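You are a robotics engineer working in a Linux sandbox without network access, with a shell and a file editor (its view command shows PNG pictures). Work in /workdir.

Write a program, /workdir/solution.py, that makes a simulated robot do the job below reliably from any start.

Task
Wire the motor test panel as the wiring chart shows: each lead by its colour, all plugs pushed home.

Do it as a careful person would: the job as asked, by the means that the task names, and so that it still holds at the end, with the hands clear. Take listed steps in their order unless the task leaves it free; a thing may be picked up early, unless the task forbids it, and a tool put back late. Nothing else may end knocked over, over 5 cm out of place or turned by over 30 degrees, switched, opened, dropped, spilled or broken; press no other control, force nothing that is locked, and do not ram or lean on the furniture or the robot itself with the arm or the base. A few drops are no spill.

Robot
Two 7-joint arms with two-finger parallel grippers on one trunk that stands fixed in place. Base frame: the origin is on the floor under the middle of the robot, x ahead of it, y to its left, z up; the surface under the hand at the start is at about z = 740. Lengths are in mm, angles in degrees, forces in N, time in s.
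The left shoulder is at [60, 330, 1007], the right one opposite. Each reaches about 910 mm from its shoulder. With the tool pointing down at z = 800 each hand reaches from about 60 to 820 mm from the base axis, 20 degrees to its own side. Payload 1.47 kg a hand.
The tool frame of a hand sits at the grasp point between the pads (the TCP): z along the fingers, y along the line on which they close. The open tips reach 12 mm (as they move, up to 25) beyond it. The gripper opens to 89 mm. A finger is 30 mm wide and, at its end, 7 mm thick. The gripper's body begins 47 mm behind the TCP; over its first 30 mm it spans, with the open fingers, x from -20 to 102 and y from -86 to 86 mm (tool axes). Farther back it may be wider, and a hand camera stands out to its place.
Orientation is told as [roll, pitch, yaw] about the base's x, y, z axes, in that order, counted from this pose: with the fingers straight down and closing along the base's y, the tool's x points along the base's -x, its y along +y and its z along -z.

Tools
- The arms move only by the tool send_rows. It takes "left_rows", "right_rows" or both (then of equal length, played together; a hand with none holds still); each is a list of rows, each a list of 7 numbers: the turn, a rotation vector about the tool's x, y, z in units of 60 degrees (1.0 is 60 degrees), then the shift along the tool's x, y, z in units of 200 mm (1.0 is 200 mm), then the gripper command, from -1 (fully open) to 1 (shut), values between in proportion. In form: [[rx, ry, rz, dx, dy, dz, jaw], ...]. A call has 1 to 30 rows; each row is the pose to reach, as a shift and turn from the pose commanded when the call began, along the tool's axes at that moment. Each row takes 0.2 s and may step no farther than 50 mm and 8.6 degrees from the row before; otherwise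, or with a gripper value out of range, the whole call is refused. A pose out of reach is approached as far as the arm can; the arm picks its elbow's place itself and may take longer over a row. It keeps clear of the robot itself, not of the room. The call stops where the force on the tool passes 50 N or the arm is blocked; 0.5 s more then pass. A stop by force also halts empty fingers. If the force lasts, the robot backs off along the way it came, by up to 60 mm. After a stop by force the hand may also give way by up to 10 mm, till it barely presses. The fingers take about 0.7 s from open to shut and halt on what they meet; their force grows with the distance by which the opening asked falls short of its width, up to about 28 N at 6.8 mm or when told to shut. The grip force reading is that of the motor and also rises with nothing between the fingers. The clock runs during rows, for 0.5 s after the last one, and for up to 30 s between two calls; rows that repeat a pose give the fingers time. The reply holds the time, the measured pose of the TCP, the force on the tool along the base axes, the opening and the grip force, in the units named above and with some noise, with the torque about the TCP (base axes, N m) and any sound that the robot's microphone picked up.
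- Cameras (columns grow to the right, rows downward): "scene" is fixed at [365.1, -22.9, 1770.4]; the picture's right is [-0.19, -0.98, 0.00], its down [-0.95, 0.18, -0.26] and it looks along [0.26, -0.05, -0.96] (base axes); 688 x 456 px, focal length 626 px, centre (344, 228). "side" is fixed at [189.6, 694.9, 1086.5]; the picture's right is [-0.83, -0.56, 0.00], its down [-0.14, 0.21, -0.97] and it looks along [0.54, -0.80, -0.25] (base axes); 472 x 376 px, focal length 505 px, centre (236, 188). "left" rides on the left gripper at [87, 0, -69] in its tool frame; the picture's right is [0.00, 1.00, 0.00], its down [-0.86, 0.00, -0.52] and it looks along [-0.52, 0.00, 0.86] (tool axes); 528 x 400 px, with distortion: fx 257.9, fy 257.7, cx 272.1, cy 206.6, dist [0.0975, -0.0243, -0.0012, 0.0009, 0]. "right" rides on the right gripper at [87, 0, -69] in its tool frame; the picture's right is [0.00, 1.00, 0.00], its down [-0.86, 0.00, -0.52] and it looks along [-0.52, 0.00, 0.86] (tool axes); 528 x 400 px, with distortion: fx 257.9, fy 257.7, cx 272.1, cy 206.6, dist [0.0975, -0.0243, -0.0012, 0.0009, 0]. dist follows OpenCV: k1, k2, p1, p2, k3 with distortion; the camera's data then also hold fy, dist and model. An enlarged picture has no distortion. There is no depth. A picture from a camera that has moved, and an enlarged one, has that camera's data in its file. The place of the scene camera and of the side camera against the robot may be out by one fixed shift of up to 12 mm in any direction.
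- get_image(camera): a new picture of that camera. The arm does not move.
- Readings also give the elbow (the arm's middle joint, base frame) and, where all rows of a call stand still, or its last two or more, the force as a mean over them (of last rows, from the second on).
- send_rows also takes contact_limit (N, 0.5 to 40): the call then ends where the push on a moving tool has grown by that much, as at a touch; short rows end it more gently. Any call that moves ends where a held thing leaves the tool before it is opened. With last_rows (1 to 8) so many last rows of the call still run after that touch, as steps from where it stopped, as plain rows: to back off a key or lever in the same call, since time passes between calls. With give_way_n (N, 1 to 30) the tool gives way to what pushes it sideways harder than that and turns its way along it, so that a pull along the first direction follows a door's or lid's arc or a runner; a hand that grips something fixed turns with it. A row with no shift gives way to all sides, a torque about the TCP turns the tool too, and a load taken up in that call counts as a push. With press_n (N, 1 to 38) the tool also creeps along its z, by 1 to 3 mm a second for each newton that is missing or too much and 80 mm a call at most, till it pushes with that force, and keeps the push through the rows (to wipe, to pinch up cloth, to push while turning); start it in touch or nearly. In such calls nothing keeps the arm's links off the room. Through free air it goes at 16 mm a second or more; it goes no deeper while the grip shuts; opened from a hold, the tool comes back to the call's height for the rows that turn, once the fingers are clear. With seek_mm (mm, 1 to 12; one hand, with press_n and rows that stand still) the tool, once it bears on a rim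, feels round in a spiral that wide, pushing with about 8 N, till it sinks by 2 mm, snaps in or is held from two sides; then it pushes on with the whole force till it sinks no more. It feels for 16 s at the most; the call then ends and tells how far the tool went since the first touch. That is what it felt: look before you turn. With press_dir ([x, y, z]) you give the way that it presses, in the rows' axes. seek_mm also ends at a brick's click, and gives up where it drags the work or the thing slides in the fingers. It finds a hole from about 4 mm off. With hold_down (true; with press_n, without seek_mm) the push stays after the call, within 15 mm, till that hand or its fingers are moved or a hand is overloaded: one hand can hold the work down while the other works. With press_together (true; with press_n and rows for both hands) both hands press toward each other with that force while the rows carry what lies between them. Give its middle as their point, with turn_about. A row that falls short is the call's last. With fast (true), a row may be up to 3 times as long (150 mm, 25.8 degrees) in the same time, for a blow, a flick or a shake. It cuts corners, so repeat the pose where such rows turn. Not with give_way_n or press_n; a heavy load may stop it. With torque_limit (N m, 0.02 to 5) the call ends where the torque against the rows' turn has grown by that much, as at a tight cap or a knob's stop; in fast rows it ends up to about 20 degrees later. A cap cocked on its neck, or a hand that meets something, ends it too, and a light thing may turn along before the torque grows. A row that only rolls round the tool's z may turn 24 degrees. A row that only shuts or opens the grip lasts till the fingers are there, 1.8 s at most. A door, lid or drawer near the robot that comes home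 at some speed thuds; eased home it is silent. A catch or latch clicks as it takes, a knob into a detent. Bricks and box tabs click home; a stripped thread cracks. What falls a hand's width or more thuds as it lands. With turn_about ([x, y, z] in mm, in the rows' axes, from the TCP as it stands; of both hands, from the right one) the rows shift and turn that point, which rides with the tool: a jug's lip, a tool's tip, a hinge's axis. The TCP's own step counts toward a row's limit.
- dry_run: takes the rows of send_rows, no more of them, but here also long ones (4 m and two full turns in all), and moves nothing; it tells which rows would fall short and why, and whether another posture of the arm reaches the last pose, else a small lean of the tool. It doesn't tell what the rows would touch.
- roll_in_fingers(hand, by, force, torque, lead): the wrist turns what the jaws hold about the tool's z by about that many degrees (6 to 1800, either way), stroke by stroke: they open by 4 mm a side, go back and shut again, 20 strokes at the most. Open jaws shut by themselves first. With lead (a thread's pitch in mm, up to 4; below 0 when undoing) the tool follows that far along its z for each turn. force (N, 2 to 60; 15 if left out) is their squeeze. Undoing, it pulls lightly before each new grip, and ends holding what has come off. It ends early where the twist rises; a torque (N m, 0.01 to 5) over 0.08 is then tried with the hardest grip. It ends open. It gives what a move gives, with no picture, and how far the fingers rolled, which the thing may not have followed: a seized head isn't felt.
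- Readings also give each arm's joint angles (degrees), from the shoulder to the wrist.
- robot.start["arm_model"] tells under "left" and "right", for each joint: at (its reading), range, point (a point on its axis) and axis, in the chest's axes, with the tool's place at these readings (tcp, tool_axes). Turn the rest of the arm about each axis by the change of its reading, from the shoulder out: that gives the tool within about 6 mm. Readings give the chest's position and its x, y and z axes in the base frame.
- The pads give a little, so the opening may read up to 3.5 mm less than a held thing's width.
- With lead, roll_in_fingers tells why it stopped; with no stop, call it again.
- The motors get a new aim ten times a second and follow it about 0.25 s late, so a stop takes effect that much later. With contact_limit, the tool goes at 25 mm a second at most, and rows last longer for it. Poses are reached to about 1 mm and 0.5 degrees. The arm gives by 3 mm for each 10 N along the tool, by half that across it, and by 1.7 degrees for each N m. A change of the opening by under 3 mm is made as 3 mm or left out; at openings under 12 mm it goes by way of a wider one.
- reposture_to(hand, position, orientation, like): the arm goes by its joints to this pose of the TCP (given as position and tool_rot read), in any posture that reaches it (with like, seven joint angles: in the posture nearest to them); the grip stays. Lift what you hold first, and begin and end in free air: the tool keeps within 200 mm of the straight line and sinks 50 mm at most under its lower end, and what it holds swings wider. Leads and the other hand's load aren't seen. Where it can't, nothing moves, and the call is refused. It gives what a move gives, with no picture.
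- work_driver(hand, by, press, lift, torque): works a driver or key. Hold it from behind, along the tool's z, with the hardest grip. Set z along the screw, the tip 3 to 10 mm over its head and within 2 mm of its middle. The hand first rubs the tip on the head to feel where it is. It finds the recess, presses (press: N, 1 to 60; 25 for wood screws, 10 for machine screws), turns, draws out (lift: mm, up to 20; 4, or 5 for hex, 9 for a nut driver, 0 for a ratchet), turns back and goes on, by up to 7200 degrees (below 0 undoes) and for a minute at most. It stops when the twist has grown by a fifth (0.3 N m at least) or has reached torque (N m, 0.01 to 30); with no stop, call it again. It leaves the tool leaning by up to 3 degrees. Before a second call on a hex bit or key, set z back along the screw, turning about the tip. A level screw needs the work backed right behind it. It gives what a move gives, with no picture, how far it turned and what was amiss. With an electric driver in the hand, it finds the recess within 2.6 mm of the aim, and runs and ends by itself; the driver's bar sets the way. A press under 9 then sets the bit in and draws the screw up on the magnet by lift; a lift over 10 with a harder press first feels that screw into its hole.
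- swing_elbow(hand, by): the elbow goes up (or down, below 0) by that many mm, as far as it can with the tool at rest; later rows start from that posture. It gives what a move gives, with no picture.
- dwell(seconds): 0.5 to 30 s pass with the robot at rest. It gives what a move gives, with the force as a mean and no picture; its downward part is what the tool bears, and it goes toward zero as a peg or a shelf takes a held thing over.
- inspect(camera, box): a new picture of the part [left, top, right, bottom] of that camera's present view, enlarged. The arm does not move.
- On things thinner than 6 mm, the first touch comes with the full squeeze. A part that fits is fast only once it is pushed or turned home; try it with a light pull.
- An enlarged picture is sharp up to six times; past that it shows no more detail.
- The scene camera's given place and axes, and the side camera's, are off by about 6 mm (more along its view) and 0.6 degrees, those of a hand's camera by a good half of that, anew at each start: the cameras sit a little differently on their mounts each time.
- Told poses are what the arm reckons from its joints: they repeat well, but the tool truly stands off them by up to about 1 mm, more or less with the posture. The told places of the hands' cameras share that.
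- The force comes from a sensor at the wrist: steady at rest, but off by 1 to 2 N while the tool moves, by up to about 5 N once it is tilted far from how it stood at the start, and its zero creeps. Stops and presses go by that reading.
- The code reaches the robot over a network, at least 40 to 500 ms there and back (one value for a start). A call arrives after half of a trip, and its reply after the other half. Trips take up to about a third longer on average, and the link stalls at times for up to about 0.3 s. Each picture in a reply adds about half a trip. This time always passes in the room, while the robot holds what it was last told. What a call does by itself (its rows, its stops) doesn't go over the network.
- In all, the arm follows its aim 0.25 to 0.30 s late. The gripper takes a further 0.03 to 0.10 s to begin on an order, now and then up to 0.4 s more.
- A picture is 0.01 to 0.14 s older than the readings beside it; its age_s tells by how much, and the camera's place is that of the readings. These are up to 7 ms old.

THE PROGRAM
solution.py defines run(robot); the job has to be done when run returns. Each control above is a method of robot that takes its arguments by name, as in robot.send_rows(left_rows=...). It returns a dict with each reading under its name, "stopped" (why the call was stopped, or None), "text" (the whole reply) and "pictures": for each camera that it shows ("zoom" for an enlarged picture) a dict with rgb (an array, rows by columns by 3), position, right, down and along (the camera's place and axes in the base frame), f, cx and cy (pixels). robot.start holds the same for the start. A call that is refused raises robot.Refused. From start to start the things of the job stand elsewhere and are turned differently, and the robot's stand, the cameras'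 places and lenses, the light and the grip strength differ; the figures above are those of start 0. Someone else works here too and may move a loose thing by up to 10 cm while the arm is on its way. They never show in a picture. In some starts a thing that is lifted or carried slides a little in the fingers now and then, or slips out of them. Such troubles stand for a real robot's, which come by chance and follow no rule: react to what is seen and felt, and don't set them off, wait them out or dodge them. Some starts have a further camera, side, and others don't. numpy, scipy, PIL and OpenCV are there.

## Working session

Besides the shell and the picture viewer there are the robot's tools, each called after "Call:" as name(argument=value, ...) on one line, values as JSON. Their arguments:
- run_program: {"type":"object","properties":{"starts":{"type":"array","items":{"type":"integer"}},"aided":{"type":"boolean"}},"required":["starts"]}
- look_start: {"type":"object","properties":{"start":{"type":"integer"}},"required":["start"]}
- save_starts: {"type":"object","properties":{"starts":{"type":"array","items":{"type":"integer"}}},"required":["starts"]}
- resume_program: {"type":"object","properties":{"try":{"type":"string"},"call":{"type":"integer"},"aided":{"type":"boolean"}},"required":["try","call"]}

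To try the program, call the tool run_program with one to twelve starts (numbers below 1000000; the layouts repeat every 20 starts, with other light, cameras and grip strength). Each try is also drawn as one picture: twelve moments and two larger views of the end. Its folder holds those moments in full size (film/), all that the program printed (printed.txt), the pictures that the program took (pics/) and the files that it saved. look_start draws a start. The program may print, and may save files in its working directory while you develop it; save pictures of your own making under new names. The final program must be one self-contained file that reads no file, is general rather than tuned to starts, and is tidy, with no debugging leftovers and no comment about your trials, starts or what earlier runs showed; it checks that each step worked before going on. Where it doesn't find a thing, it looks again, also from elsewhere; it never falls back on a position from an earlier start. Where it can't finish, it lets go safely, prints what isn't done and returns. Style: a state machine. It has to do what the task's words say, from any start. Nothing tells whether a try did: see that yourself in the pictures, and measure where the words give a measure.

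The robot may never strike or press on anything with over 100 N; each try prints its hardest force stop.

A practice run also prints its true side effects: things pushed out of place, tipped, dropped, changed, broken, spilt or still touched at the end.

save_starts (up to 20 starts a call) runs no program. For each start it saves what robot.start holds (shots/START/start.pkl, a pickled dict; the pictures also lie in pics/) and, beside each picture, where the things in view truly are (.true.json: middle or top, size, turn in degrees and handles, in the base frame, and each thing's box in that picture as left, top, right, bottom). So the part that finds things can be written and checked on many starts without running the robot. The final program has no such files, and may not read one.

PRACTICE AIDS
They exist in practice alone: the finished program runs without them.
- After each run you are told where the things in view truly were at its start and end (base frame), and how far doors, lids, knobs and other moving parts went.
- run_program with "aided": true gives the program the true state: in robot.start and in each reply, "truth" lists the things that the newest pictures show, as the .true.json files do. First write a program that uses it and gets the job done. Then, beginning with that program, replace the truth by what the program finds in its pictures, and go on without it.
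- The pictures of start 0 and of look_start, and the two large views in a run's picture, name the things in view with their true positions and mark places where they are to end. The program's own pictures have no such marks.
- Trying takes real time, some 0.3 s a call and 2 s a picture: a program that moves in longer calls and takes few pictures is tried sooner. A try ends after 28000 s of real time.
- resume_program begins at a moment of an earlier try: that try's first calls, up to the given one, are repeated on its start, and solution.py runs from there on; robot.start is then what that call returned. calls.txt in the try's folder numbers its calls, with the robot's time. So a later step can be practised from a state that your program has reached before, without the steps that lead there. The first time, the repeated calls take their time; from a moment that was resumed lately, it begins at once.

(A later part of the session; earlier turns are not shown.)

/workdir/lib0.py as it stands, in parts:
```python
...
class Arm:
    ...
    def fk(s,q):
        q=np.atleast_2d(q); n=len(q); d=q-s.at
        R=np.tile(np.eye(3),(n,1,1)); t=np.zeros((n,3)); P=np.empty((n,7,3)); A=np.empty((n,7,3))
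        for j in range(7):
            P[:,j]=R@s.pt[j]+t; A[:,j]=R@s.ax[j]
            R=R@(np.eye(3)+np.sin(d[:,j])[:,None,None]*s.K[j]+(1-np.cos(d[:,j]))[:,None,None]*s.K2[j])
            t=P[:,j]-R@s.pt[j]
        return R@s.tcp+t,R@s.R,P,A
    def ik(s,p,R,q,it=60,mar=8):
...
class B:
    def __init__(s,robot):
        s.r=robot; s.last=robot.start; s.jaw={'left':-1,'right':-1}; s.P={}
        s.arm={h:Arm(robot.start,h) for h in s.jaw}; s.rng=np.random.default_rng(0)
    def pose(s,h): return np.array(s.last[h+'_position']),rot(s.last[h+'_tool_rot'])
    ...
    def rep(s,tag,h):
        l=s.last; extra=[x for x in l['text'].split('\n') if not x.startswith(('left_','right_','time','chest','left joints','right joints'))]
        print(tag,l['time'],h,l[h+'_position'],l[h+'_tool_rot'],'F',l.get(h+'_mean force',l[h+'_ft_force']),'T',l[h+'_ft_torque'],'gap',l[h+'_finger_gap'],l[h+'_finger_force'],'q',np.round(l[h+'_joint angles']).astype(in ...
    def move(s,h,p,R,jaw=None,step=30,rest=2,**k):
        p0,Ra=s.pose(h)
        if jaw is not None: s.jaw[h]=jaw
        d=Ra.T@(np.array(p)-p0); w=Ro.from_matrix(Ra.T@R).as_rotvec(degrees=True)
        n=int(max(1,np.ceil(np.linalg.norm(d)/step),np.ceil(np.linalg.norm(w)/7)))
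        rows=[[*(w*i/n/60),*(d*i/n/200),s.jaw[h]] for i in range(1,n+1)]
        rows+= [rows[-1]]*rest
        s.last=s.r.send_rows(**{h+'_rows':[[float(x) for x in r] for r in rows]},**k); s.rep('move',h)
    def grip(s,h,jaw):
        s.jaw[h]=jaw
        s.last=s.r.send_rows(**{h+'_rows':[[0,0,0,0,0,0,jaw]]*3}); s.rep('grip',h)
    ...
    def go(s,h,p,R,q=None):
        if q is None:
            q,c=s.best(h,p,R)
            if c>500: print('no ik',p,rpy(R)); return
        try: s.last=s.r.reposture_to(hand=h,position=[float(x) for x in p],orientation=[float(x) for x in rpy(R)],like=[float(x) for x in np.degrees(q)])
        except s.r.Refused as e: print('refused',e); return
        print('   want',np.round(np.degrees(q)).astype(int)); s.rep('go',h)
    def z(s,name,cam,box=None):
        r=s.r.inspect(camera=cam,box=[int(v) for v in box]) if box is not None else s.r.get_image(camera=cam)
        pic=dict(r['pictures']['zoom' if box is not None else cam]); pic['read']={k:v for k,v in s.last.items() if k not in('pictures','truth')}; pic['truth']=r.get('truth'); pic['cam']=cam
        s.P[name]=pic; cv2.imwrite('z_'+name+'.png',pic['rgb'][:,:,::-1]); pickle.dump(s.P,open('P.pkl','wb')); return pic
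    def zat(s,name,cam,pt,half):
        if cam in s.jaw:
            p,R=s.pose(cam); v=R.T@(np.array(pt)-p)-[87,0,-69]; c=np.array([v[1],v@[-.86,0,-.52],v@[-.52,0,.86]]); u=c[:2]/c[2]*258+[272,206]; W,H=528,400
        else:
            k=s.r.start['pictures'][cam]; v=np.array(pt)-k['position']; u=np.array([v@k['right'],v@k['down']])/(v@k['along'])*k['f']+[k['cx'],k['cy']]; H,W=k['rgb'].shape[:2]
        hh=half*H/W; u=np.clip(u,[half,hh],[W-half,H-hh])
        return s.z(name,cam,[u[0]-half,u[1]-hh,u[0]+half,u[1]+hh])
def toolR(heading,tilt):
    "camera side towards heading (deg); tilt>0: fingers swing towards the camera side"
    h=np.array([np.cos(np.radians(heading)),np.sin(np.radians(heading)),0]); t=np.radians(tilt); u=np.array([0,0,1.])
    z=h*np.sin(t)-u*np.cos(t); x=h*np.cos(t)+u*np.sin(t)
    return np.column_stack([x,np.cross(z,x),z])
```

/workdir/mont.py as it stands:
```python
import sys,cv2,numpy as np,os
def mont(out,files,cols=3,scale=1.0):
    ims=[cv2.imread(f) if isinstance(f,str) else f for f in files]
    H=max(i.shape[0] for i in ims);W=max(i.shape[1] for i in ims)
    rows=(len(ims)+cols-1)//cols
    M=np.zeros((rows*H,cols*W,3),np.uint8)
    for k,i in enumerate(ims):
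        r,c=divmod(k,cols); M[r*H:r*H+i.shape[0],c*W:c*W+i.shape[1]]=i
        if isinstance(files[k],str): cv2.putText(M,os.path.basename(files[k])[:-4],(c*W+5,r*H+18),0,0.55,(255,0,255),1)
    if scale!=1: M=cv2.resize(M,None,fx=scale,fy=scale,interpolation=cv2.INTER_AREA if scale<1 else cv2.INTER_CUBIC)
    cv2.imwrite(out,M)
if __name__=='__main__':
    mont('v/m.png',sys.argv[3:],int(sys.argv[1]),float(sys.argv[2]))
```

View /workdir/v/m2.png

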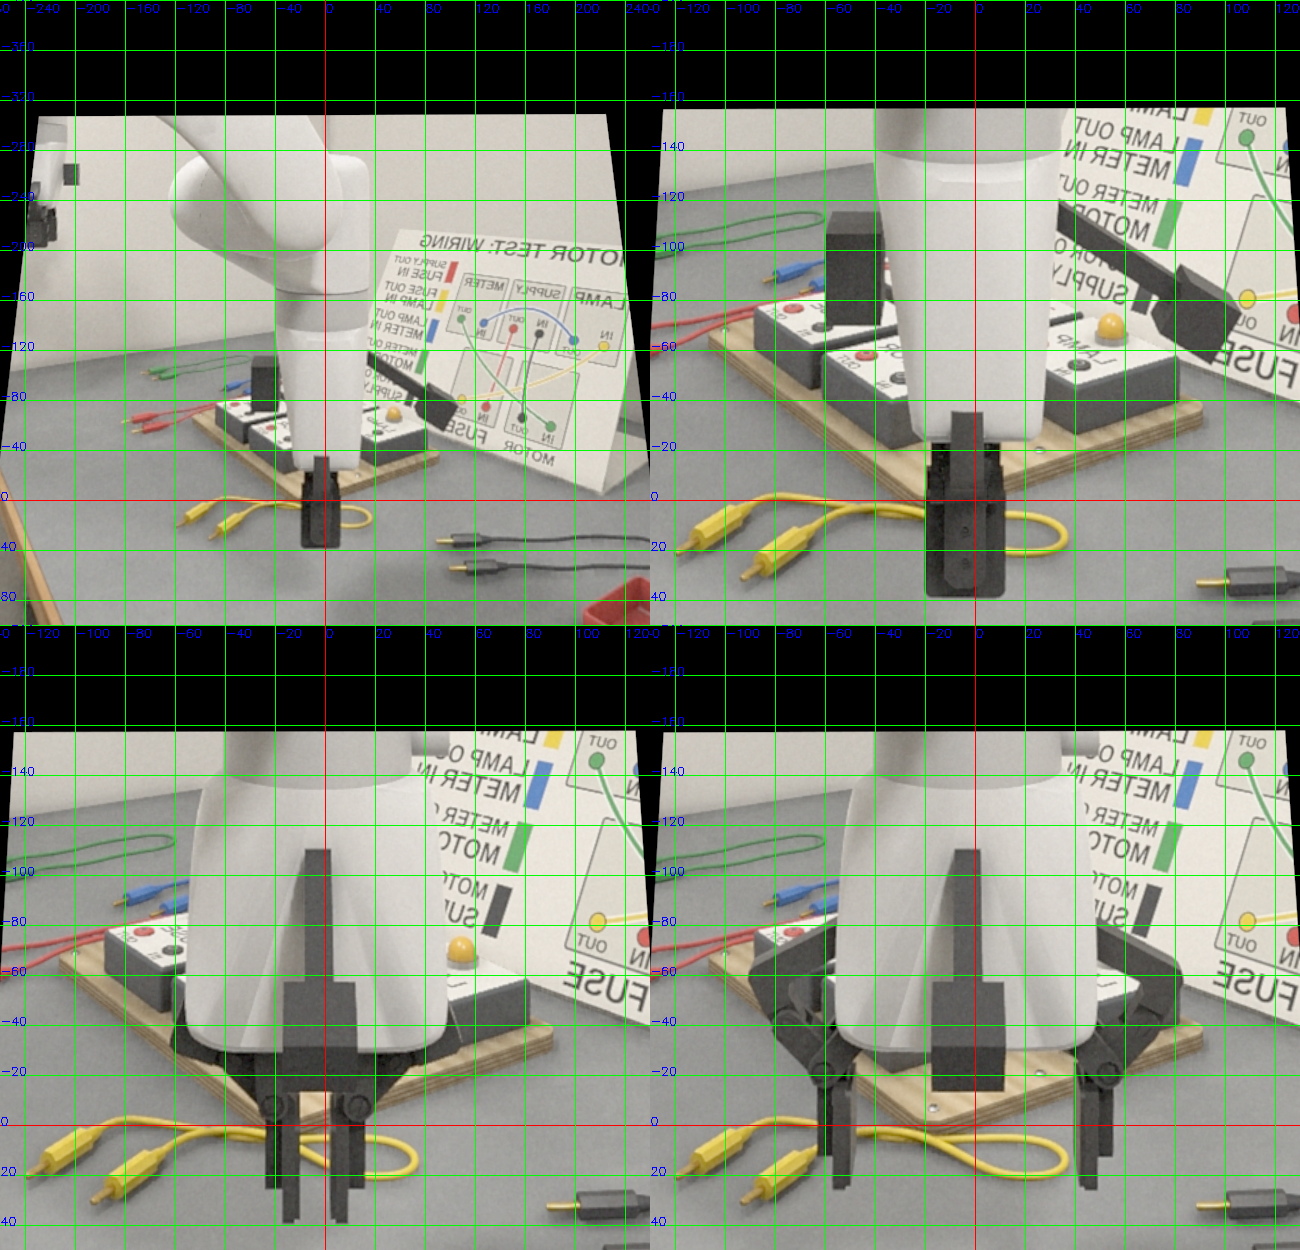

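View /workdir/v/m.png

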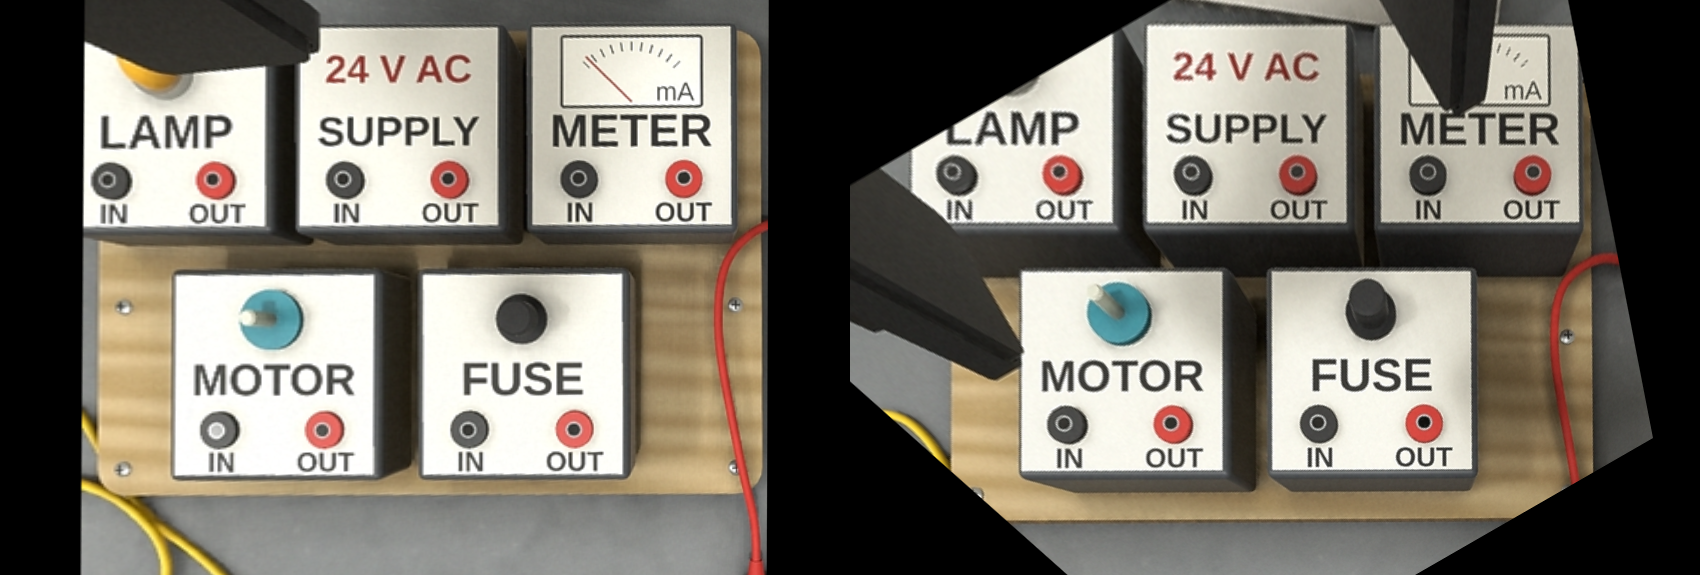

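```bash
cd /workdir; cat > t3.py <<'E'
exec(open('lib0.py').read())
s=pickle.load(open('shots/0/start.pkl','rb')); a=Arm(s,'right'); rng=np.random.default_rng(0)
def n_ok(p,R):
    q,e=a.ik(np.array(p,float),R,rng.uniform(a.lo,a.hi,(60,7)),it=40); P=a.fk(q)[2]
    ok=(e<2e-3)&(P[:,3,2]>950)&(P[:,4,2]>830)
    return ok.sum()
for name,tilt,z in[('grasp55',55,768),('insert35',-35,815)]:
  for hd in range(0,360,45):
    print(name,hd)
    for x in[700,620,540,460,380]:
        print('  ',x,' '.join('%2d'%n_ok([x,y,z],toolR(hd,tilt)) for y in[200,100,0,-100,-200,-300,-400]))
E
time python3 t3.py > t3.out; python3 - <<'E'
L=open('/workdir/t3.out').read().split('\n'); B=[L[i:i+6] for i in range(0,96,6)]
for g in range(0,16,4):
    for r in range(6): print('|'.join(b[r].ljust(30) for b in B[g:g+4]))
E
```

```text
grasp55 0                     |grasp55 45                    |grasp55 90                    |grasp55 135                   
   700 15 14 25 21 14 15 22   |   700 17 20 22 17 22 14 26   |   700  0 10  9  8 11  9 12   |   700  0  0  0  0  0  0  0   
   620 11 22 21 16 15 12 13   |   620 15 17 23 19 21 15 17   |   620  3 10  9 20 16  3  9   |   620  0  0  0 13  3  0  0   
   540 14 22 26 21 22  9 19   |   540 17 15 17 21 16 16 27   |   540  8 20 18 22 19 15 18   |   540  0  8  6  9 10  9  6   
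   460 18 24 23 14 10  6  6   |   460 12 19 11 18 15 20 26   |   460 16 17 26 22 21 17 17   |   460  9 10  6 14 10  9  9   
   380 21 21 25 17 17  0  3   |   380 20 16  9  6 11 15 19   |   380 20 23 18 20 11 21 15   |   380 14 10 21 23 10 17  8   
grasp55 180                   |grasp55 225                   |grasp55 270                   |grasp55 315                   
   700  0  0  0  0  0  0  0   |   700  0  0  0  0  0  0  0   |   700  0  0  0  0  0 14 10   |   700  0  0 11 14 20 19 16   
   620  0  0  0  0  0  0  0   |   620  0  0  0  0  0  0  0   |   620  0  0  0 13  8  7 11   |   620  0 13 11 24 15 20 22   
   540  0  0  0  0  0 13 10   |   540  0  0  0  0 12  8  8   |   540  0  0  0  7  7 12 18   |   540  0 12  7 26 21 19 21   
   460  0  0 13  4 11 15 11   |   460  0  0  0  6 10 12  6   |   460  0  0 10  7 14 13 19   |   460  0  7 16 21 23 20 18   
   380  0  8  9  4 10 14 10   |   380  0  0  7  8 11 14 16   |   380  0  0  7  9 12 14 22   |   380 15 10 16 18 14 15  8   
insert35 0                    |insert35 45                   |insert35 90                   |insert35 135                  
   700  0  0  0  0  0  0  0   |   700  0  0  0  0  0  0  0   |   700  0  0  0  0 17 19 11   |   700  0  0 17 15 11 23 23   
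   620  0  0  0  0  0 21 17   |   620  0  0  0  0 13 15 23   |   620  0  0  0 21 13 17 27   |   620  0 16 26 20 29 25 28   
   540  0  0 19 18 20 18 17   |   540  0  0  0 18 18 17 16   |   540  0  0 15 14 18 21 29   |   540  0 15 21 26 19 22 21   
   460  0 18 20 20 12 10 14   |   460  0  0 17 17 12 22 18   |   460  0 22 15 16 23 25 18   |   460 17 15 25 25 19 15 22   
   380 16 16 13 18 14 21 15   |   380  0 20 12 21 18 19 17   |   380  0 22 10 16 23 20 21   |   380 13 24 21 18 22 17 25   
insert35 180                  |insert35 225                  |insert35 270                  |insert35 315                  
   700  0 16 10 23 27 31 27   |   700  9 10 13 19 22 28 20   |   700  0 10 14 17 11 20 12   |   700  0  0  0  0  0  0  0   
   620 14  7 24 19 29 19 28   |   620 12 22 24 20 26 24 22   |   620 17 13 17 20 24 21 15   |   620  0  0 17 18 20 18 17   
   540 13 22 19 26 26 23 28   |   540 29 22 29 25 28 26 19   |   540 14 21 22 23 23 19 22   |   540 21 20 15 17 13 12 16   
   460  9 29 20 19 20 21 17   |   460 17 17 25 22 27 17 26   |   460 17 19 23 22 12 22 25   |   460 18 15 22 19 15 13 20   
   380 18 21 21 16 22  9  9   |   380 24 30 26 22 20 16 17   |   380 25 19 24 13 17 20 24   |   380 14 31 24 18 28 23 12   
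real	0m11.830s
user	0m11.778s
sys	0m0.028s
```

```bash
cd /workdir; cat > e2.py <<'E'
def truth(b,name):
    return [ (t['centre'],t['yaw'],t['tilt']) for t in b.r.get_image(camera='scene')['truth'] if t['name']==name]
def run(robot):
    b=B(robot); h='right'
    c=np.array([498,-220,746.]); a=np.array([-1,0,0.]); th=55
    R=toolR(180,th); corner=c-6*a; corner[2]=740.5; p=corner-R@[-16,0,24.7]
    b.go(h,p+[0,0,120],R); b.grip(h,0.42); b.z('a',h)
    b.move(h,p+[0,0,15],R); b.z('b',h,[140,110,404,310])
    b.move(h,p-[0,0,6],R,contact_limit=3,rest=0); print('p',p)
    p1,_=b.pose(h); b.move(h,p1+[0,0,.8],R)
    b.grip(h,1); b.z('c',h,[184,150,360,283]); b.zat('c2','side',c,60)
    pg,Rg=b.pose(h); tip=Rg.T@(c+27*a-pg); at=Rg.T@a; print('tip',tip,at)
    b.move(h,pg+[0,0,100],R); b.z('d',h,[184,150,360,283]); print(truth(b,'red plug'))
    R2=toolR(200,th-90); S=np.array([687.8,-50,782.]); 
    b.go(h,[520,-180,900],toolR(190,10)); b.zat('e0','side',b.pose(h)[0],100)
    b.go(h,S+[-60,-40,100]-R2@tip,R2); b.zat('e1','side',b.pose(h)[0],100)
    b.move(h,S+[0,0,15]-R2@tip,R2); b.z('e',h,[184,150,360,283]); b.z('e3',h); b.zat('e2','side',S+[0,0,20],50); print(truth(b,'red plug'))
    b.move(h,S+[0,0,-20]-R2@tip,R2,contact_limit=4,rest=0);  b.z('f',h,[184,150,360,283]); print('tipnow',b.pose(h)[0]+b.pose(h)[1]@tip)
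    b.last=robot.send_rows(right_rows=[[0,0,0,0,0,0,1]]*3,press_n=25,seek_mm=5,press_dir=[float(x) for x in at]); b.rep('seek',h)
    print('tipnow',b.pose(h)[0]+b.pose(h)[1]@tip)
    b.z('g',h,[184,150,360,283]); b.zat('g2','side',S+[0,0,20],50); print(truth(b,'red plug'))
    b.grip(h,0.42); p1,R1=b.pose(h); b.move(h,p1-R1[:,2]*40,R1);  b.z('h',h,[184,150,360,283]); b.move(h,p1-R1[:,2]*140,R1); b.zat('i','side',S+[-50,-50,20],130); b.z('j','scene')
    print(truth(b,'red plug'))
E
cat lib0.py e2.py > solution.py
```

```text
(no output)
```

Call:
run_program(starts=[0], aided=true)

```text
start 0: the program ran to its end; ended at 40 s after 35 calls; force stops 0; side effects: none; picture: runs/004_start0/film.png
truly, at the start (base frame, mm): red lead middle [609.0, -195.0, 750.0]; red plug middle [498.0, -177.0, 746.0], turned -90.0 degrees; red plug middle [498.0, -220.0, 746.0], turned -90.0 degrees; yellow lead middle [553.0, 120.0, 743.0]; yellow plug middle [474.0, 112.0, 746.0], turned -114.0 degrees; yellow plug middle [456.0, 73.0, 746.0], turned -114.0 degrees; blue lead middle [785.0, -288.0, 743.0]; blue plug middle [684.0, -234.0, 746.0], turned -107.0 degrees; blue plug middle [671.0, -275.0, 746.0], turned -107.0 degrees; green lead middle [710.0, -423.0, 743.0]; green plug middle [601.0, -389.0, 746.0], turned -96.0 degrees; green plug middle [596.0, -432.0, 746.0], turned -96.0 degrees; black lead middle [738.0, 336.0, 743.0]; black plug middle [630.0, 299.0, 746.0], turned -60.0 degrees; black plug middle [651.0, 262.0, 746.0], turned -60.0 degrees
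truly, at the end (base frame, mm): red lead middle [671.0, -92.0, 791.0]; red plug middle [517.0, -143.0, 747.0], turned 112.0 degrees; red plug middle [691.0, -51.0, 799.0], turned -47.0 degrees; yellow lead middle [553.0, 120.0, 743.0]; yellow plug middle [474.0, 112.0, 746.0], turned -114.0 degrees; yellow plug middle [456.0, 73.0, 746.0], turned -114.0 degrees; blue lead middle [785.0, -288.0, 743.0]; blue plug middle [684.0, -234.0, 746.0], turned -107.0 degrees; blue plug middle [671.0, -275.0, 746.0], turned -107.0 degrees; green lead middle [710.0, -423.0, 743.0]; green plug middle [601.0, -389.0, 746.0], turned -96.0 degrees; green plug middle [596.0, -432.0, 746.0], turned -96.0 degrees; black lead middle [738.0, 336.0, 743.0]; black plug middle [630.0, 299.0, 746.0], turned -60.0 degrees; black plug middle [651.0, 262.0, 746.0], turned -60.0 degrees; wiring chart middle [915.0, 59.0, 873.0], turned -98.0 degrees
14, 0.37] T [0.21, 0.08, -0.21] gap 26.0 0.0 q [-146  -81  117   51   54  129  166] []
grip 11.9 right [515.4, -220.2, 768.1] [-0.1, 55.1, -0.1] F [2.05, -2.22, 0.47] T [0.2, 0.08, -0.2] gap 11.5 27.7 q [-146  -81  117   51   54  129  166] []
tip [ 7.28  0.21 49.06] [ 0.57 -0.    0.82]
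move 14.4 right [514.9, -219.9, 867.8] [0.0, 54.9, -0.1] F [1.53, -1.87, 0.53] T [0.19, 0.07, -0.19] gap 11.5 28.4 q [-146  -74  113   50   50  138  165] []
[([498.0, -174.0, 747.0], -98.0, 86), ([498.0, -221.0, 845.0], -90.0, 90)]
   want [-105  -30  113  108   28   73  167]
go 17.2 right [519.7, -180.1, 899.9] [0.1, 10.0, 10.1] F [0.8, -0.3, 0.0] T [0.05, 0.11, 0.0] gap 11.5 27.9 q [-103  -33  110  107   32   74  165] []
   want [-103  -17  129  125   40   11  154]
go 19.7 right [607.0, -97.7, 926.8] [-0.2, -35.0, 20.3] F [-1.7, 1.5, -0.9] T [-0.17, -0.26, -0.24] gap 11.5 27.4 q [-100  -19  125  124   44   13  150] []
move 21.9 right [667.0, -58.2, 840.6] [0.3, -34.9, 19.6] F [-1.18, 1.75, -1.01] T [-0.18, -0.21, -0.22] gap 11.5 27.5 q [-121  -38  146  106   63   11  139] []
[([517.0, -144.0, 748.0], 114.0, 81), ([688.0, -52.0, 823.0], -47.0, 1)]
move 24.7 right [667.5, -58.0, 827.9] [0.3, -34.9, 19.6] F [-1.6, 2.0, -0.9] T [-0.22, -0.26, -0.27] gap 11.5 27.6 q [-122  -40  148  106   65   10  137] ["stopped in row 2 (right hand): the force on the tool changed by as much as was asked; the commanded pose now lies on the row's line, as far along as the tool got"]
tipnow [688.16 -50.15 783.5 ]
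seek 32.5 right [669.0, -57.6, 811.5] [0.1, -44.6, 20.3] F [-3.22, 0.97, 11.78] T [-0.13, -0.41, -0.33] gap 11.5 27.8 q [-127  -42  156   98  119    3   82] ['the right tool went since the first touch: [0.8, 0.2, -12.0]', 'stopped in row 3 (right hand): it sank and bears again, or is held from two sides; the commanded pose is now the measured one']
tipnow [696.34 -47.17 771.46]
[([517.0, -143.0, 747.0], 112.0, 81), ([691.0, -50.0, 799.0], -47.0, 1)]
grip 34.9 right [669.0, -57.6, 811.6] [0.1, -44.5, 20.3] F [-2.02, 1.81, -1.2] T [-0.14, -0.35, -0.31] gap 25.5 0.0 q [-128  -42  156   98  119    3   82] []
move 36.4 right [642.0, -67.6, 839.8] [0.1, -44.5, 20.3] F [-2.47, 1.4, -0.99] T [-0.13, -0.37, -0.31] gap 25.5 0.1 q [-120  -36  149  107  117    4   85] []
move 38.6 right [577.4, -91.9, 911.9] [0.1, -44.5, 20.3] F [-2.51, 1.73, -0.85] T [-0.17, -0.35, -0.34] gap 25.5 0.1 q [-112  -16  146  123  105   -4   92] []
[([517.0, -143.0, 747.0], 112.0, 81), ([691.0, -51.0, 799.0], -47.0, 1)]
```

```bash
cd /workdir; R=$(ls -d runs/* | tail -1); cat $R/printed.txt; python3 mont.py 4 0.8 $(ls -tr $R/z_*.png | sort)
```

```text
   want [-147  -70  118   48   46  138  167]
go 2.6 right [514.9, -220.0, 887.6] [0.0, 55.0, 0.0] F [1.8, -1.9, 0.4] T [0.19, 0.06, -0.17] gap 88.8 0.1 q [-146  -72  113   48   50  140  165] []
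grip 4.5 right [514.9, -219.8, 887.8] [0.0, 54.9, 0.1] F [1.84, -1.89, 0.45] T [0.19, 0.05, -0.17] gap 26.0 0.0 q [-146  -72  113   48   50  140  165] []
move 6.8 right [514.9, -220.3, 782.4] [-0.1, 55.1, -0.1] F [2.03, -1.93, -0.26] T [0.19, 0.12, -0.18] gap 26.0 0.1 q [-146  -80  117   51   53  130  166] []
move 8.8 right [515.5, -220.2, 767.2] [0.0, 55.1, 0.0] F [1.9, -2.0, 1.2] T [0.21, 0.07, -0.19] gap 26.0 0.0 q [-146  -82  117   51   54  129  166] ["stopped in row 1 (right hand): the force on the tool changed by as much as was asked; the commanded pose now lies on the row's line, as far along as the tool got"]
p [ 515.06 -220.    767.77]
move 10.1 right [515.4, -220.2, 768.1] [-0.1, 55.1, -0.1] F [2.0, -2.14, 0.37] T [0.21, 0.08, -0.21] gap 26.0 0.0 q [-146  -81  117   51   54  129  166] []
grip 11.9 right [515.4, -220.2, 768.1] [-0.1, 55.1, -0.1] F [2.05, -2.22, 0.47] T [0.2, 0.08, -0.2] gap 11.5 27.7 q [-146  -81  117   51   54  129  166] []
tip [ 7.28  0.21 49.06] [ 0.57 -0.    0.82]
move 14.4 right [514.9, -219.9, 867.8] [0.0, 54.9, -0.1] F [1.53, -1.87, 0.53] T [0.19, 0.07, -0.19] gap 11.5 28.4 q [-146  -74  113   50   50  138  165] []
[([498.0, -174.0, 747.0], -98.0, 86), ([498.0, -221.0, 845.0], -90.0, 90)]
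   want [-105  -30  113  108   28   73  167]
go 17.2 right [519.7, -180.1, 899.9] [0.1, 10.0, 10.1] F [0.8, -0.3, 0.0] T [0.05, 0.11, 0.0] gap 11.5 27.9 q [-103  -33  110  107   32   74  165] []
   want [-103  -17  129  125   40   11  154]
go 19.7 right [607.0, -97.7, 926.8] [-0.2, -35.0, 20.3] F [-1.7, 1.5, -0.9] T [-0.17, -0.26, -0.24] gap 11.5 27.4 q [-100  -19  125  124   44   13  150] []
move 21.9 right [667.0, -58.2, 840.6] [0.3, -34.9, 19.6] F [-1.18, 1.75, -1.01] T [-0.18, -0.21, -0.22] gap 11.5 27.5 q [-121  -38  146  106   63   11  139] []
[([517.0, -144.0, 748.0], 114.0, 81), ([688.0, -52.0, 823.0], -47.0, 1)]
move 24.7 right [667.5, -58.0, 827.9] [0.3, -34.9, 19.6] F [-1.6, 2.0, -0.9] T [-0.22, -0.26, -0.27] gap 11.5 27.6 q [-122  -40  148  106   65   10  137] ["stopped in row 2 (right hand): the force on the tool changed by as much as was asked; the commanded pose now lies on the row's line, as far along as the tool got"]
tipnow [688.16 -50.15 783.5 ]
seek 32.5 right [669.0, -57.6, 811.5] [0.1, -44.6, 20.3] F [-3.22, 0.97, 11.78] T [-0.13, -0.41, -0.33] gap 11.5 27.8 q [-127  -42  156   98  119    3   82] ['the right tool went since the first touch: [0.8, 0.2, -12.0]', 'stopped in row 3 (right hand): it sank and bears again, or is held from two sides; the commanded pose is now the measured one']
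tipnow [696.34 -47.17 771.46]
[([517.0, -143.0, 747.0], 112.0, 81), ([691.0, -50.0, 799.0], -47.0, 1)]
grip 34.9 right [669.0, -57.6, 811.6] [0.1, -44.5, 20.3] F [-2.02, 1.81, -1.2] T [-0.14, -0.35, -0.31] gap 25.5 0.0 q [-128  -42  156   98  119    3   82] []
move 36.4 right [642.0, -67.6, 839.8] [0.1, -44.5, 20.3] F [-2.47, 1.4, -0.99] T [-0.13, -0.37, -0.31] gap 25.5 0.1 q [-120  -36  149  107  117    4   85] []
move 38.6 right [577.4, -91.9, 911.9] [0.1, -44.5, 20.3] F [-2.51, 1.73, -0.85] T [-0.17, -0.35, -0.34] gap 25.5 0.1 q [-112  -16  146  123  105   -4   92] []
[([517.0, -143.0, 747.0], 112.0, 81), ([691.0, -51.0, 799.0], -47.0, 1)]
```

View /workdir/v/m.png

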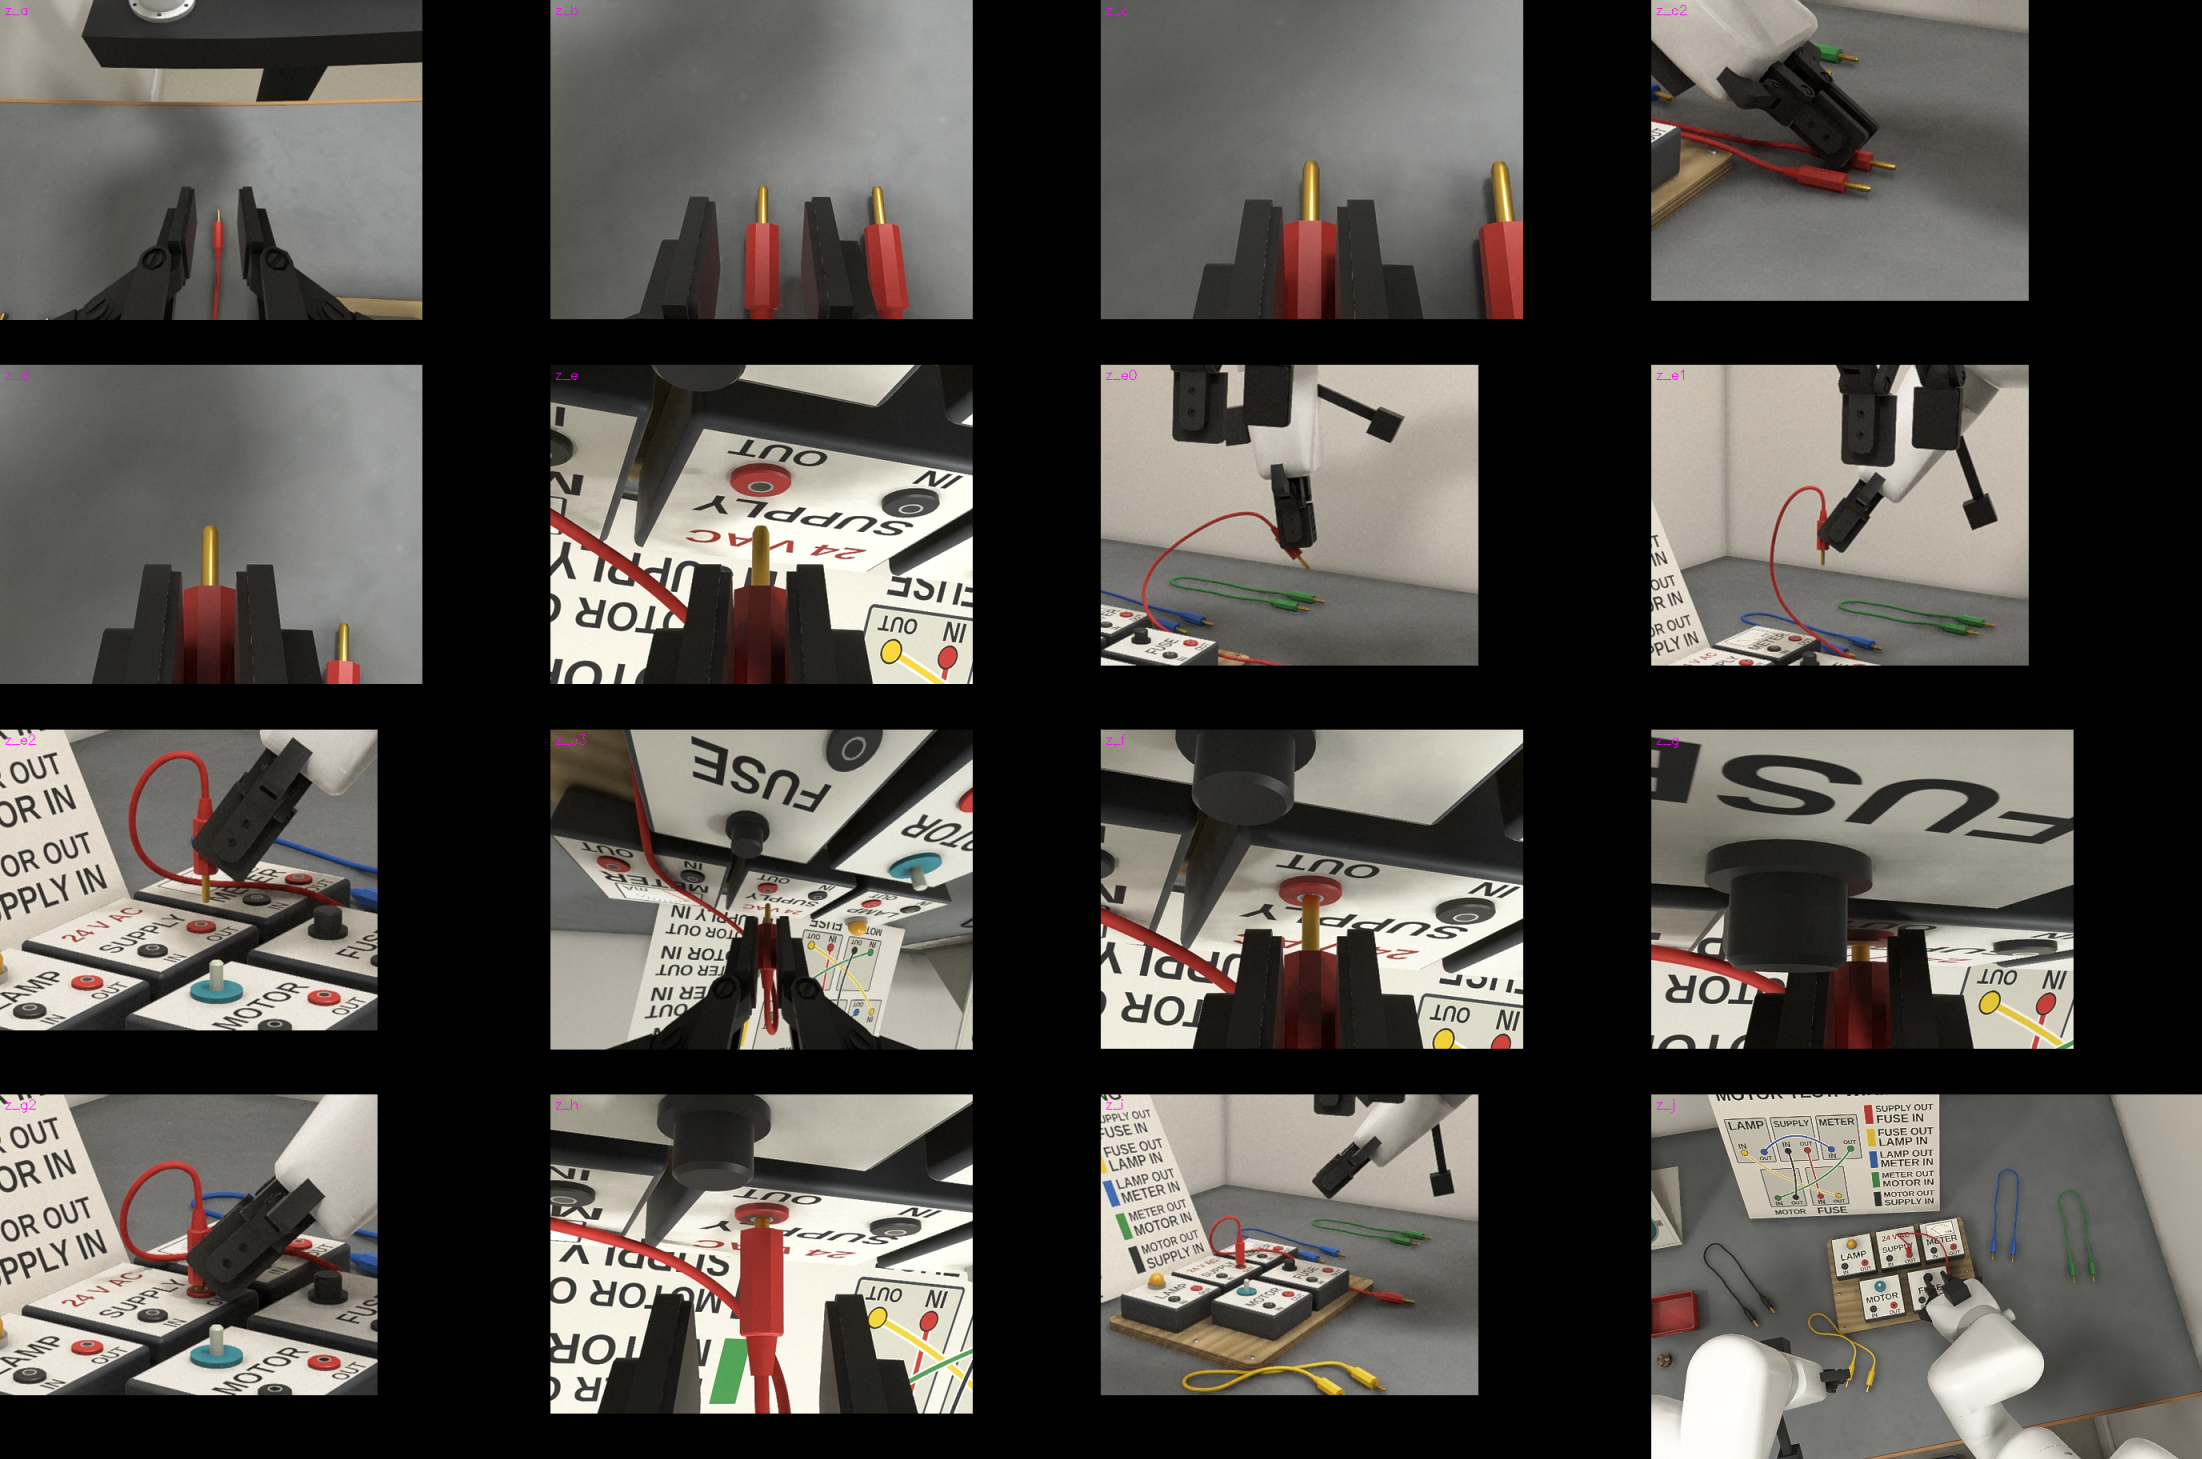

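```bash
cd /workdir; cat runs/004_start0/calls.txt | tr '\n' ';'; cat > e3.py <<'E'
def run(robot):
    b=B(robot); h='right'; b.jaw[h]=1
    b.arm=None
    tip=np.array([7.28,0.21,49.06]); R2=toolR(200,-35); S=np.array([690.,-50.3,783.])
    rep=b.rep; b.rep=lambda *a:None
    def tipnow(): return b.pose(h)[0]+b.pose(h)[1]@tip
    for d in [(0,0),(1,0),(2,0),(3,0),(4,0),(5,0),(-1,0),(-2,0),(-3,0),(0,1),(0,2),(0,3),(0,-1),(0,-2),(0,-3)]:
        T=S+[*d,0]
        b.move(h,T+[0,0,4]-R2@tip,R2,rest=3); f0=np.array(b.last[h+'_ft_force']); t0=tipnow()
        b.move(h,T+[0,0,-4]-R2@tip,R2,contact_limit=3,rest=0,step=2)
        print(d,t0,tipnow(),np.array(b.last[h+'_ft_force'])-f0,b.last['stopped'] is not None,[x for x in b.last['text'].split('\n') if 'sound' in x or 'heard' in x])
        b.move(h,tipnow()+[0,0,7]-R2@tip,R2,rest=0)
    b.z('e',h,[184,150,360,283])
E
sed -i "s/s.arm={h:Arm(robot.start,h) for h in s.jaw};/s.arm={h:Arm(robot.start,h) for h in s.jaw} if 'arm_model' in robot.start else None;/" lib0.py; cat lib0.py e3.py > solution.py
```

```text
1 2.6 s reposture_to;2 4.5 s send_rows;3 4.7 s get_image;4 6.8 s send_rows;5 7.0 s inspect;6 8.8 s send_rows;7 10.1 s send_rows;8 11.9 s send_rows;9 12.1 s inspect;10 12.3 s inspect;11 14.4 s send_rows;12 14.6 s inspect;13 14.9 s get_image;14 17.2 s reposture_to;15 17.4 s inspect;16 19.7 s reposture_to;17 19.9 s inspect;18 21.9 s send_rows;19 22.1 s inspect;20 22.4 s get_image;21 22.7 s inspect;22 22.9 s get_image;23 24.7 s send_rows;24 24.9 s inspect;25 32.5 s send_rows;26 32.6 s inspect;27 32.9 s inspect;28 33.2 s get_image;29 34.9 s send_rows;30 36.4 s send_rows;31 36.6 s inspect;32 38.6 s send_rows;33 38.8 s inspect;34 39.1 s get_image;35 39.4 s get_image;
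```

Call:
resume_program(try="runs/004_start0", call=18)

```text
start 0: the program ran to its end; ended at 86 s after 46 calls; force stops 0; side effects: red patch lead in is still touched; picture: runs/005_start0/film.png
truly, at the start (base frame, mm): red lead middle [609.0, -195.0, 750.0]; red plug middle [498.0, -177.0, 746.0], turned -90.0 degrees; red plug middle [498.0, -220.0, 746.0], turned -90.0 degrees; yellow lead middle [553.0, 120.0, 743.0]; yellow plug middle [474.0, 112.0, 746.0], turned -114.0 degrees; yellow plug middle [456.0, 73.0, 746.0], turned -114.0 degrees; blue lead middle [785.0, -288.0, 743.0]; blue plug middle [684.0, -234.0, 746.0], turned -107.0 degrees; blue plug middle [671.0, -275.0, 746.0], turned -107.0 degrees; green lead middle [710.0, -423.0, 743.0]; green plug middle [601.0, -389.0, 746.0], turned -96.0 degrees; green plug middle [596.0, -432.0, 746.0], turned -96.0 degrees; black lead middle [738.0, 336.0, 743.0]; black plug middle [630.0, 299.0, 746.0], turned -60.0 degrees; black plug middle [651.0, 262.0, 746.0], turned -60.0 degrees
truly, at the end (base frame, mm): red lead middle [670.0, -93.0, 796.0]; red plug middle [517.0, -143.0, 748.0], turned 112.0 degrees; red plug middle [689.0, -54.0, 818.0], turned -47.0 degrees; yellow lead middle [553.0, 120.0, 743.0]; yellow plug middle [474.0, 112.0, 746.0], turned -114.0 degrees; yellow plug middle [456.0, 73.0, 746.0], turned -114.0 degrees; blue lead middle [785.0, -288.0, 743.0]; blue plug middle [684.0, -234.0, 746.0], turned -107.0 degrees; blue plug middle [671.0, -275.0, 746.0], turned -107.0 degrees; green lead middle [710.0, -423.0, 743.0]; green plug middle [601.0, -389.0, 746.0], turned -96.0 degrees; green plug middle [596.0, -432.0, 746.0], turned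 -96.0 degrees; black lead middle [738.0, 336.0, 743.0]; black plug middle [630.0, 299.0, 746.0], turned -60.0 degrees; black plug middle [651.0, 262.0, 746.0], turned -60.0 degrees; wiring chart middle [915.0, 59.0, 873.0], turned -98.0 degrees
(0, 0) [690.14 -49.93 787.95] [690.01 -49.91 780.46] [-0.3  0.3  0.7] True []
(1, 0) [691.59 -50.16 787.28] [691.21 -49.95 783.36] [0.  0.5 0.5] True []
(2, 0) [692.02 -50.09 787.14] [691.75 -50.11 783.8 ] [-0.5 -0.4  0.4] True []
(3, 0) [693.21 -50.1  786.78] [693.09 -49.88 784.54] [-0.1  0.4  0.2] True []
(4, 0) [693.98 -50.79 786.2 ] [694.17 -50.6  784.14] [-0.2  0.5  0.7] True []
(5, 0) [695.46 -51.11 788.01] [695.42 -50.19 784.31] [ 0.2 -0.4  1.1] True []
(-1, 0) [688.89 -50.57 787.16] [689.49 -49.63 782.9 ] [ 1.6  0.2 -0.1] True []
(-2, 0) [688.12 -49.55 787.1 ] [689.04 -50.22 783.31] [1.6 0.1 0.9] True []
(-3, 0) [687.21 -50.34 787.46] [688.19 -50.45 784.08] [0.8 0.  1. ] True []
(0, 1) [690.54 -48.66 787.79] [690.13 -49.79 780.41] [0.4 0.2 0.4] True []
(0, 2) [690.02 -48.28 786.74] [690.44 -49.54 780.24] [-0.5 -1.7  0.7] True []
(0, 3) [690.54 -47.24 786.64] [690.47 -47.52 783.94] [ 0.1 -0.4  0.3] True []
(0, -1) [689.77 -50.52 786.84] [690.6  -50.57 783.18] [ 0.1 -0.2  0.5] True []
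(0, -2) [690.23 -51.76 787.38] [690.03 -52.76 784.48] [-0.1  0.5  0.3] True []
(0, -3) [690.33 -52.66 786.98] [689.54 -52.77 784.42] [-0.5  0.6  1.3] True []
```

```bash
cd /workdir; cat > e4.py <<'E'
def run(robot):
    b=B(robot); h='right'; b.jaw[h]=1
    tip=np.array([7.28,0.21,49.06]); R2=toolR(200,-35); S=np.array([690.2,-49.6,783.])
    b.rep=lambda *a:None
    def tipnow(): return b.pose(h)[0]+b.pose(h)[1]@tip
    def ex(): return [x for x in b.last['text'].split('\n') if not x.startswith(('left','right_','time','chest','right joints'))]
    b.move(h,S+[0,0,4]-R2@tip,R2,rest=3); b.move(h,S+[0,0,4]-R2@tip,R2,rest=3); f0=np.array(b.last[h+'_mean force']); t0=np.array(b.last[h+'_ft_torque']); print(tipnow())
    cz=787
    for i in range(20):
        st=4 if i==0 else 1.3
        d=R2.T@[0,0,-st]; cz-=st
        b.last=robot.send_rows(right_rows=[[0,0,0,*(float(x) for x in d/200),1]]*3)
        F=np.array(b.last.get(h+'_mean force',b.last[h+'_ft_force']))-f0
        print(round(cz,1),tipnow(),F,np.array(b.last[h+'_ft_torque'])-t0,b.last[h+'_tool_rot'],ex())
        if i%3==0: b.zat(f's{i:02d}','side',S+[0,0,20],40)
        if F[2]>38: break
    b.zat('sz','side',S+[0,0,20],40)
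    d=R2.T@[0,0,F[2]*.3]
    b.last=robot.send_rows(right_rows=[[0,0,0,*(float(x) for x in d/200),1]]*3)
    b.grip(h,0.42); p1,R1=b.pose(h); b.move(h,p1-R1[:,2]*40,R1);  b.z('t',h,[220,110,320,200])
E
cat lib0.py e4.py > solution.py
```

```text
(no output)
```

Call:
resume_program(try="runs/004_start0", call=18)

```text
start 0: the program crashed; ended at 26 s after 3 calls; force stops 0; side effects: red patch lead in is still touched; picture: runs/006_start0/film.png
truly, at the start (base frame, mm): red lead middle [609.0, -195.0, 750.0]; red plug middle [498.0, -177.0, 746.0], turned -90.0 degrees; red plug middle [498.0, -220.0, 746.0], turned -90.0 degrees; yellow lead middle [553.0, 120.0, 743.0]; yellow plug middle [474.0, 112.0, 746.0], turned -114.0 degrees; yellow plug middle [456.0, 73.0, 746.0], turned -114.0 degrees; blue lead middle [785.0, -288.0, 743.0]; blue plug middle [684.0, -234.0, 746.0], turned -107.0 degrees; blue plug middle [671.0, -275.0, 746.0], turned -107.0 degrees; green lead middle [710.0, -423.0, 743.0]; green plug middle [601.0, -389.0, 746.0], turned -96.0 degrees; green plug middle [596.0, -432.0, 746.0], turned -96.0 degrees; black lead middle [738.0, 336.0, 743.0]; black plug middle [630.0, 299.0, 746.0], turned -60.0 degrees; black plug middle [651.0, 262.0, 746.0], turned -60.0 degrees
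truly, at the end (base frame, mm): red lead middle [671.0, -92.0, 794.0]; red plug middle [517.0, -143.0, 748.0], turned 112.0 degrees; red plug middle [690.0, -51.0, 810.0], turned -47.0 degrees; yellow lead middle [553.0, 120.0, 743.0]; yellow plug middle [474.0, 112.0, 746.0], turned -114.0 degrees; yellow plug middle [456.0, 73.0, 746.0], turned -114.0 degrees; blue lead middle [785.0, -288.0, 743.0]; blue plug middle [684.0, -234.0, 746.0], turned -107.0 degrees; blue plug middle [671.0, -275.0, 746.0], turned -107.0 degrees; green lead middle [710.0, -423.0, 743.0]; green plug middle [601.0, -389.0, 746.0], turned -96.0 degrees; green plug middle [596.0, -432.0, 746.0], turned -96.0 degrees; black lead middle [738.0, 336.0, 743.0]; black plug middle [630.0, 299.0, 746.0], turned -60.0 degrees; black plug middle [651.0, 262.0, 746.0], turned -60.0 degrees; wiring chart middle [915.0, 59.0, 873.0], turned -98.0 degrees
[689.69 -49.97 786.66]
783 [689.99 -49.97 782.56] [0.22 0.17 0.01] [-0.02  0.03 -0.02] [0.3, -34.8, 19.6] []
Traceback (most recent call last):
  File "solution.py", line 96, in run
    if i%3==0: b.zat(f's{i:02d}','side',S+[0,0,20],40)
               ~~~~~^^^^^^^^^^^^^^^^^^^^^^^^^^^^^^^^^^
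  File "solution.py", line 74, in zat
    k=s.r.start['pictures'][cam]; v=np.array(pt)-k['position']; u=np.array([v@k['right'],v@k['down']])/(v@k['along'])*k['f']+[k['cx'],k['cy']]; H,W=k['rgb'].shape[:2]
      ~~~~~~~~~~~~~~~~~~~~~^^^^^
KeyError: 'side'
```

```bash
cd /workdir; R=$(ls -d runs/* | tail -1); python3 mont.py 5 0.6 $(ls -tr $R/z_*.png | sort)
```

```text
ls: cannot access 'runs/006_start0/z_*.png': No such file or directory
Traceback (most recent call last):
  File "/workdir/mont.py", line 13, in <module>
    mont('v/m.png',sys.argv[3:],int(sys.argv[1]),float(sys.argv[2]))
    ~~~~^^^^^^^^^^^^^^^^^^^^^^^^^^^^^^^^^^^^^^^^^^^^^^^^^^^^^^^^^^^^
  File "/workdir/mont.py", line 4, in mont
    H=max(i.shape[0] for i in ims);W=max(i.shape[1] for i in ims)
ValueError: max() iterable argument is empty
```

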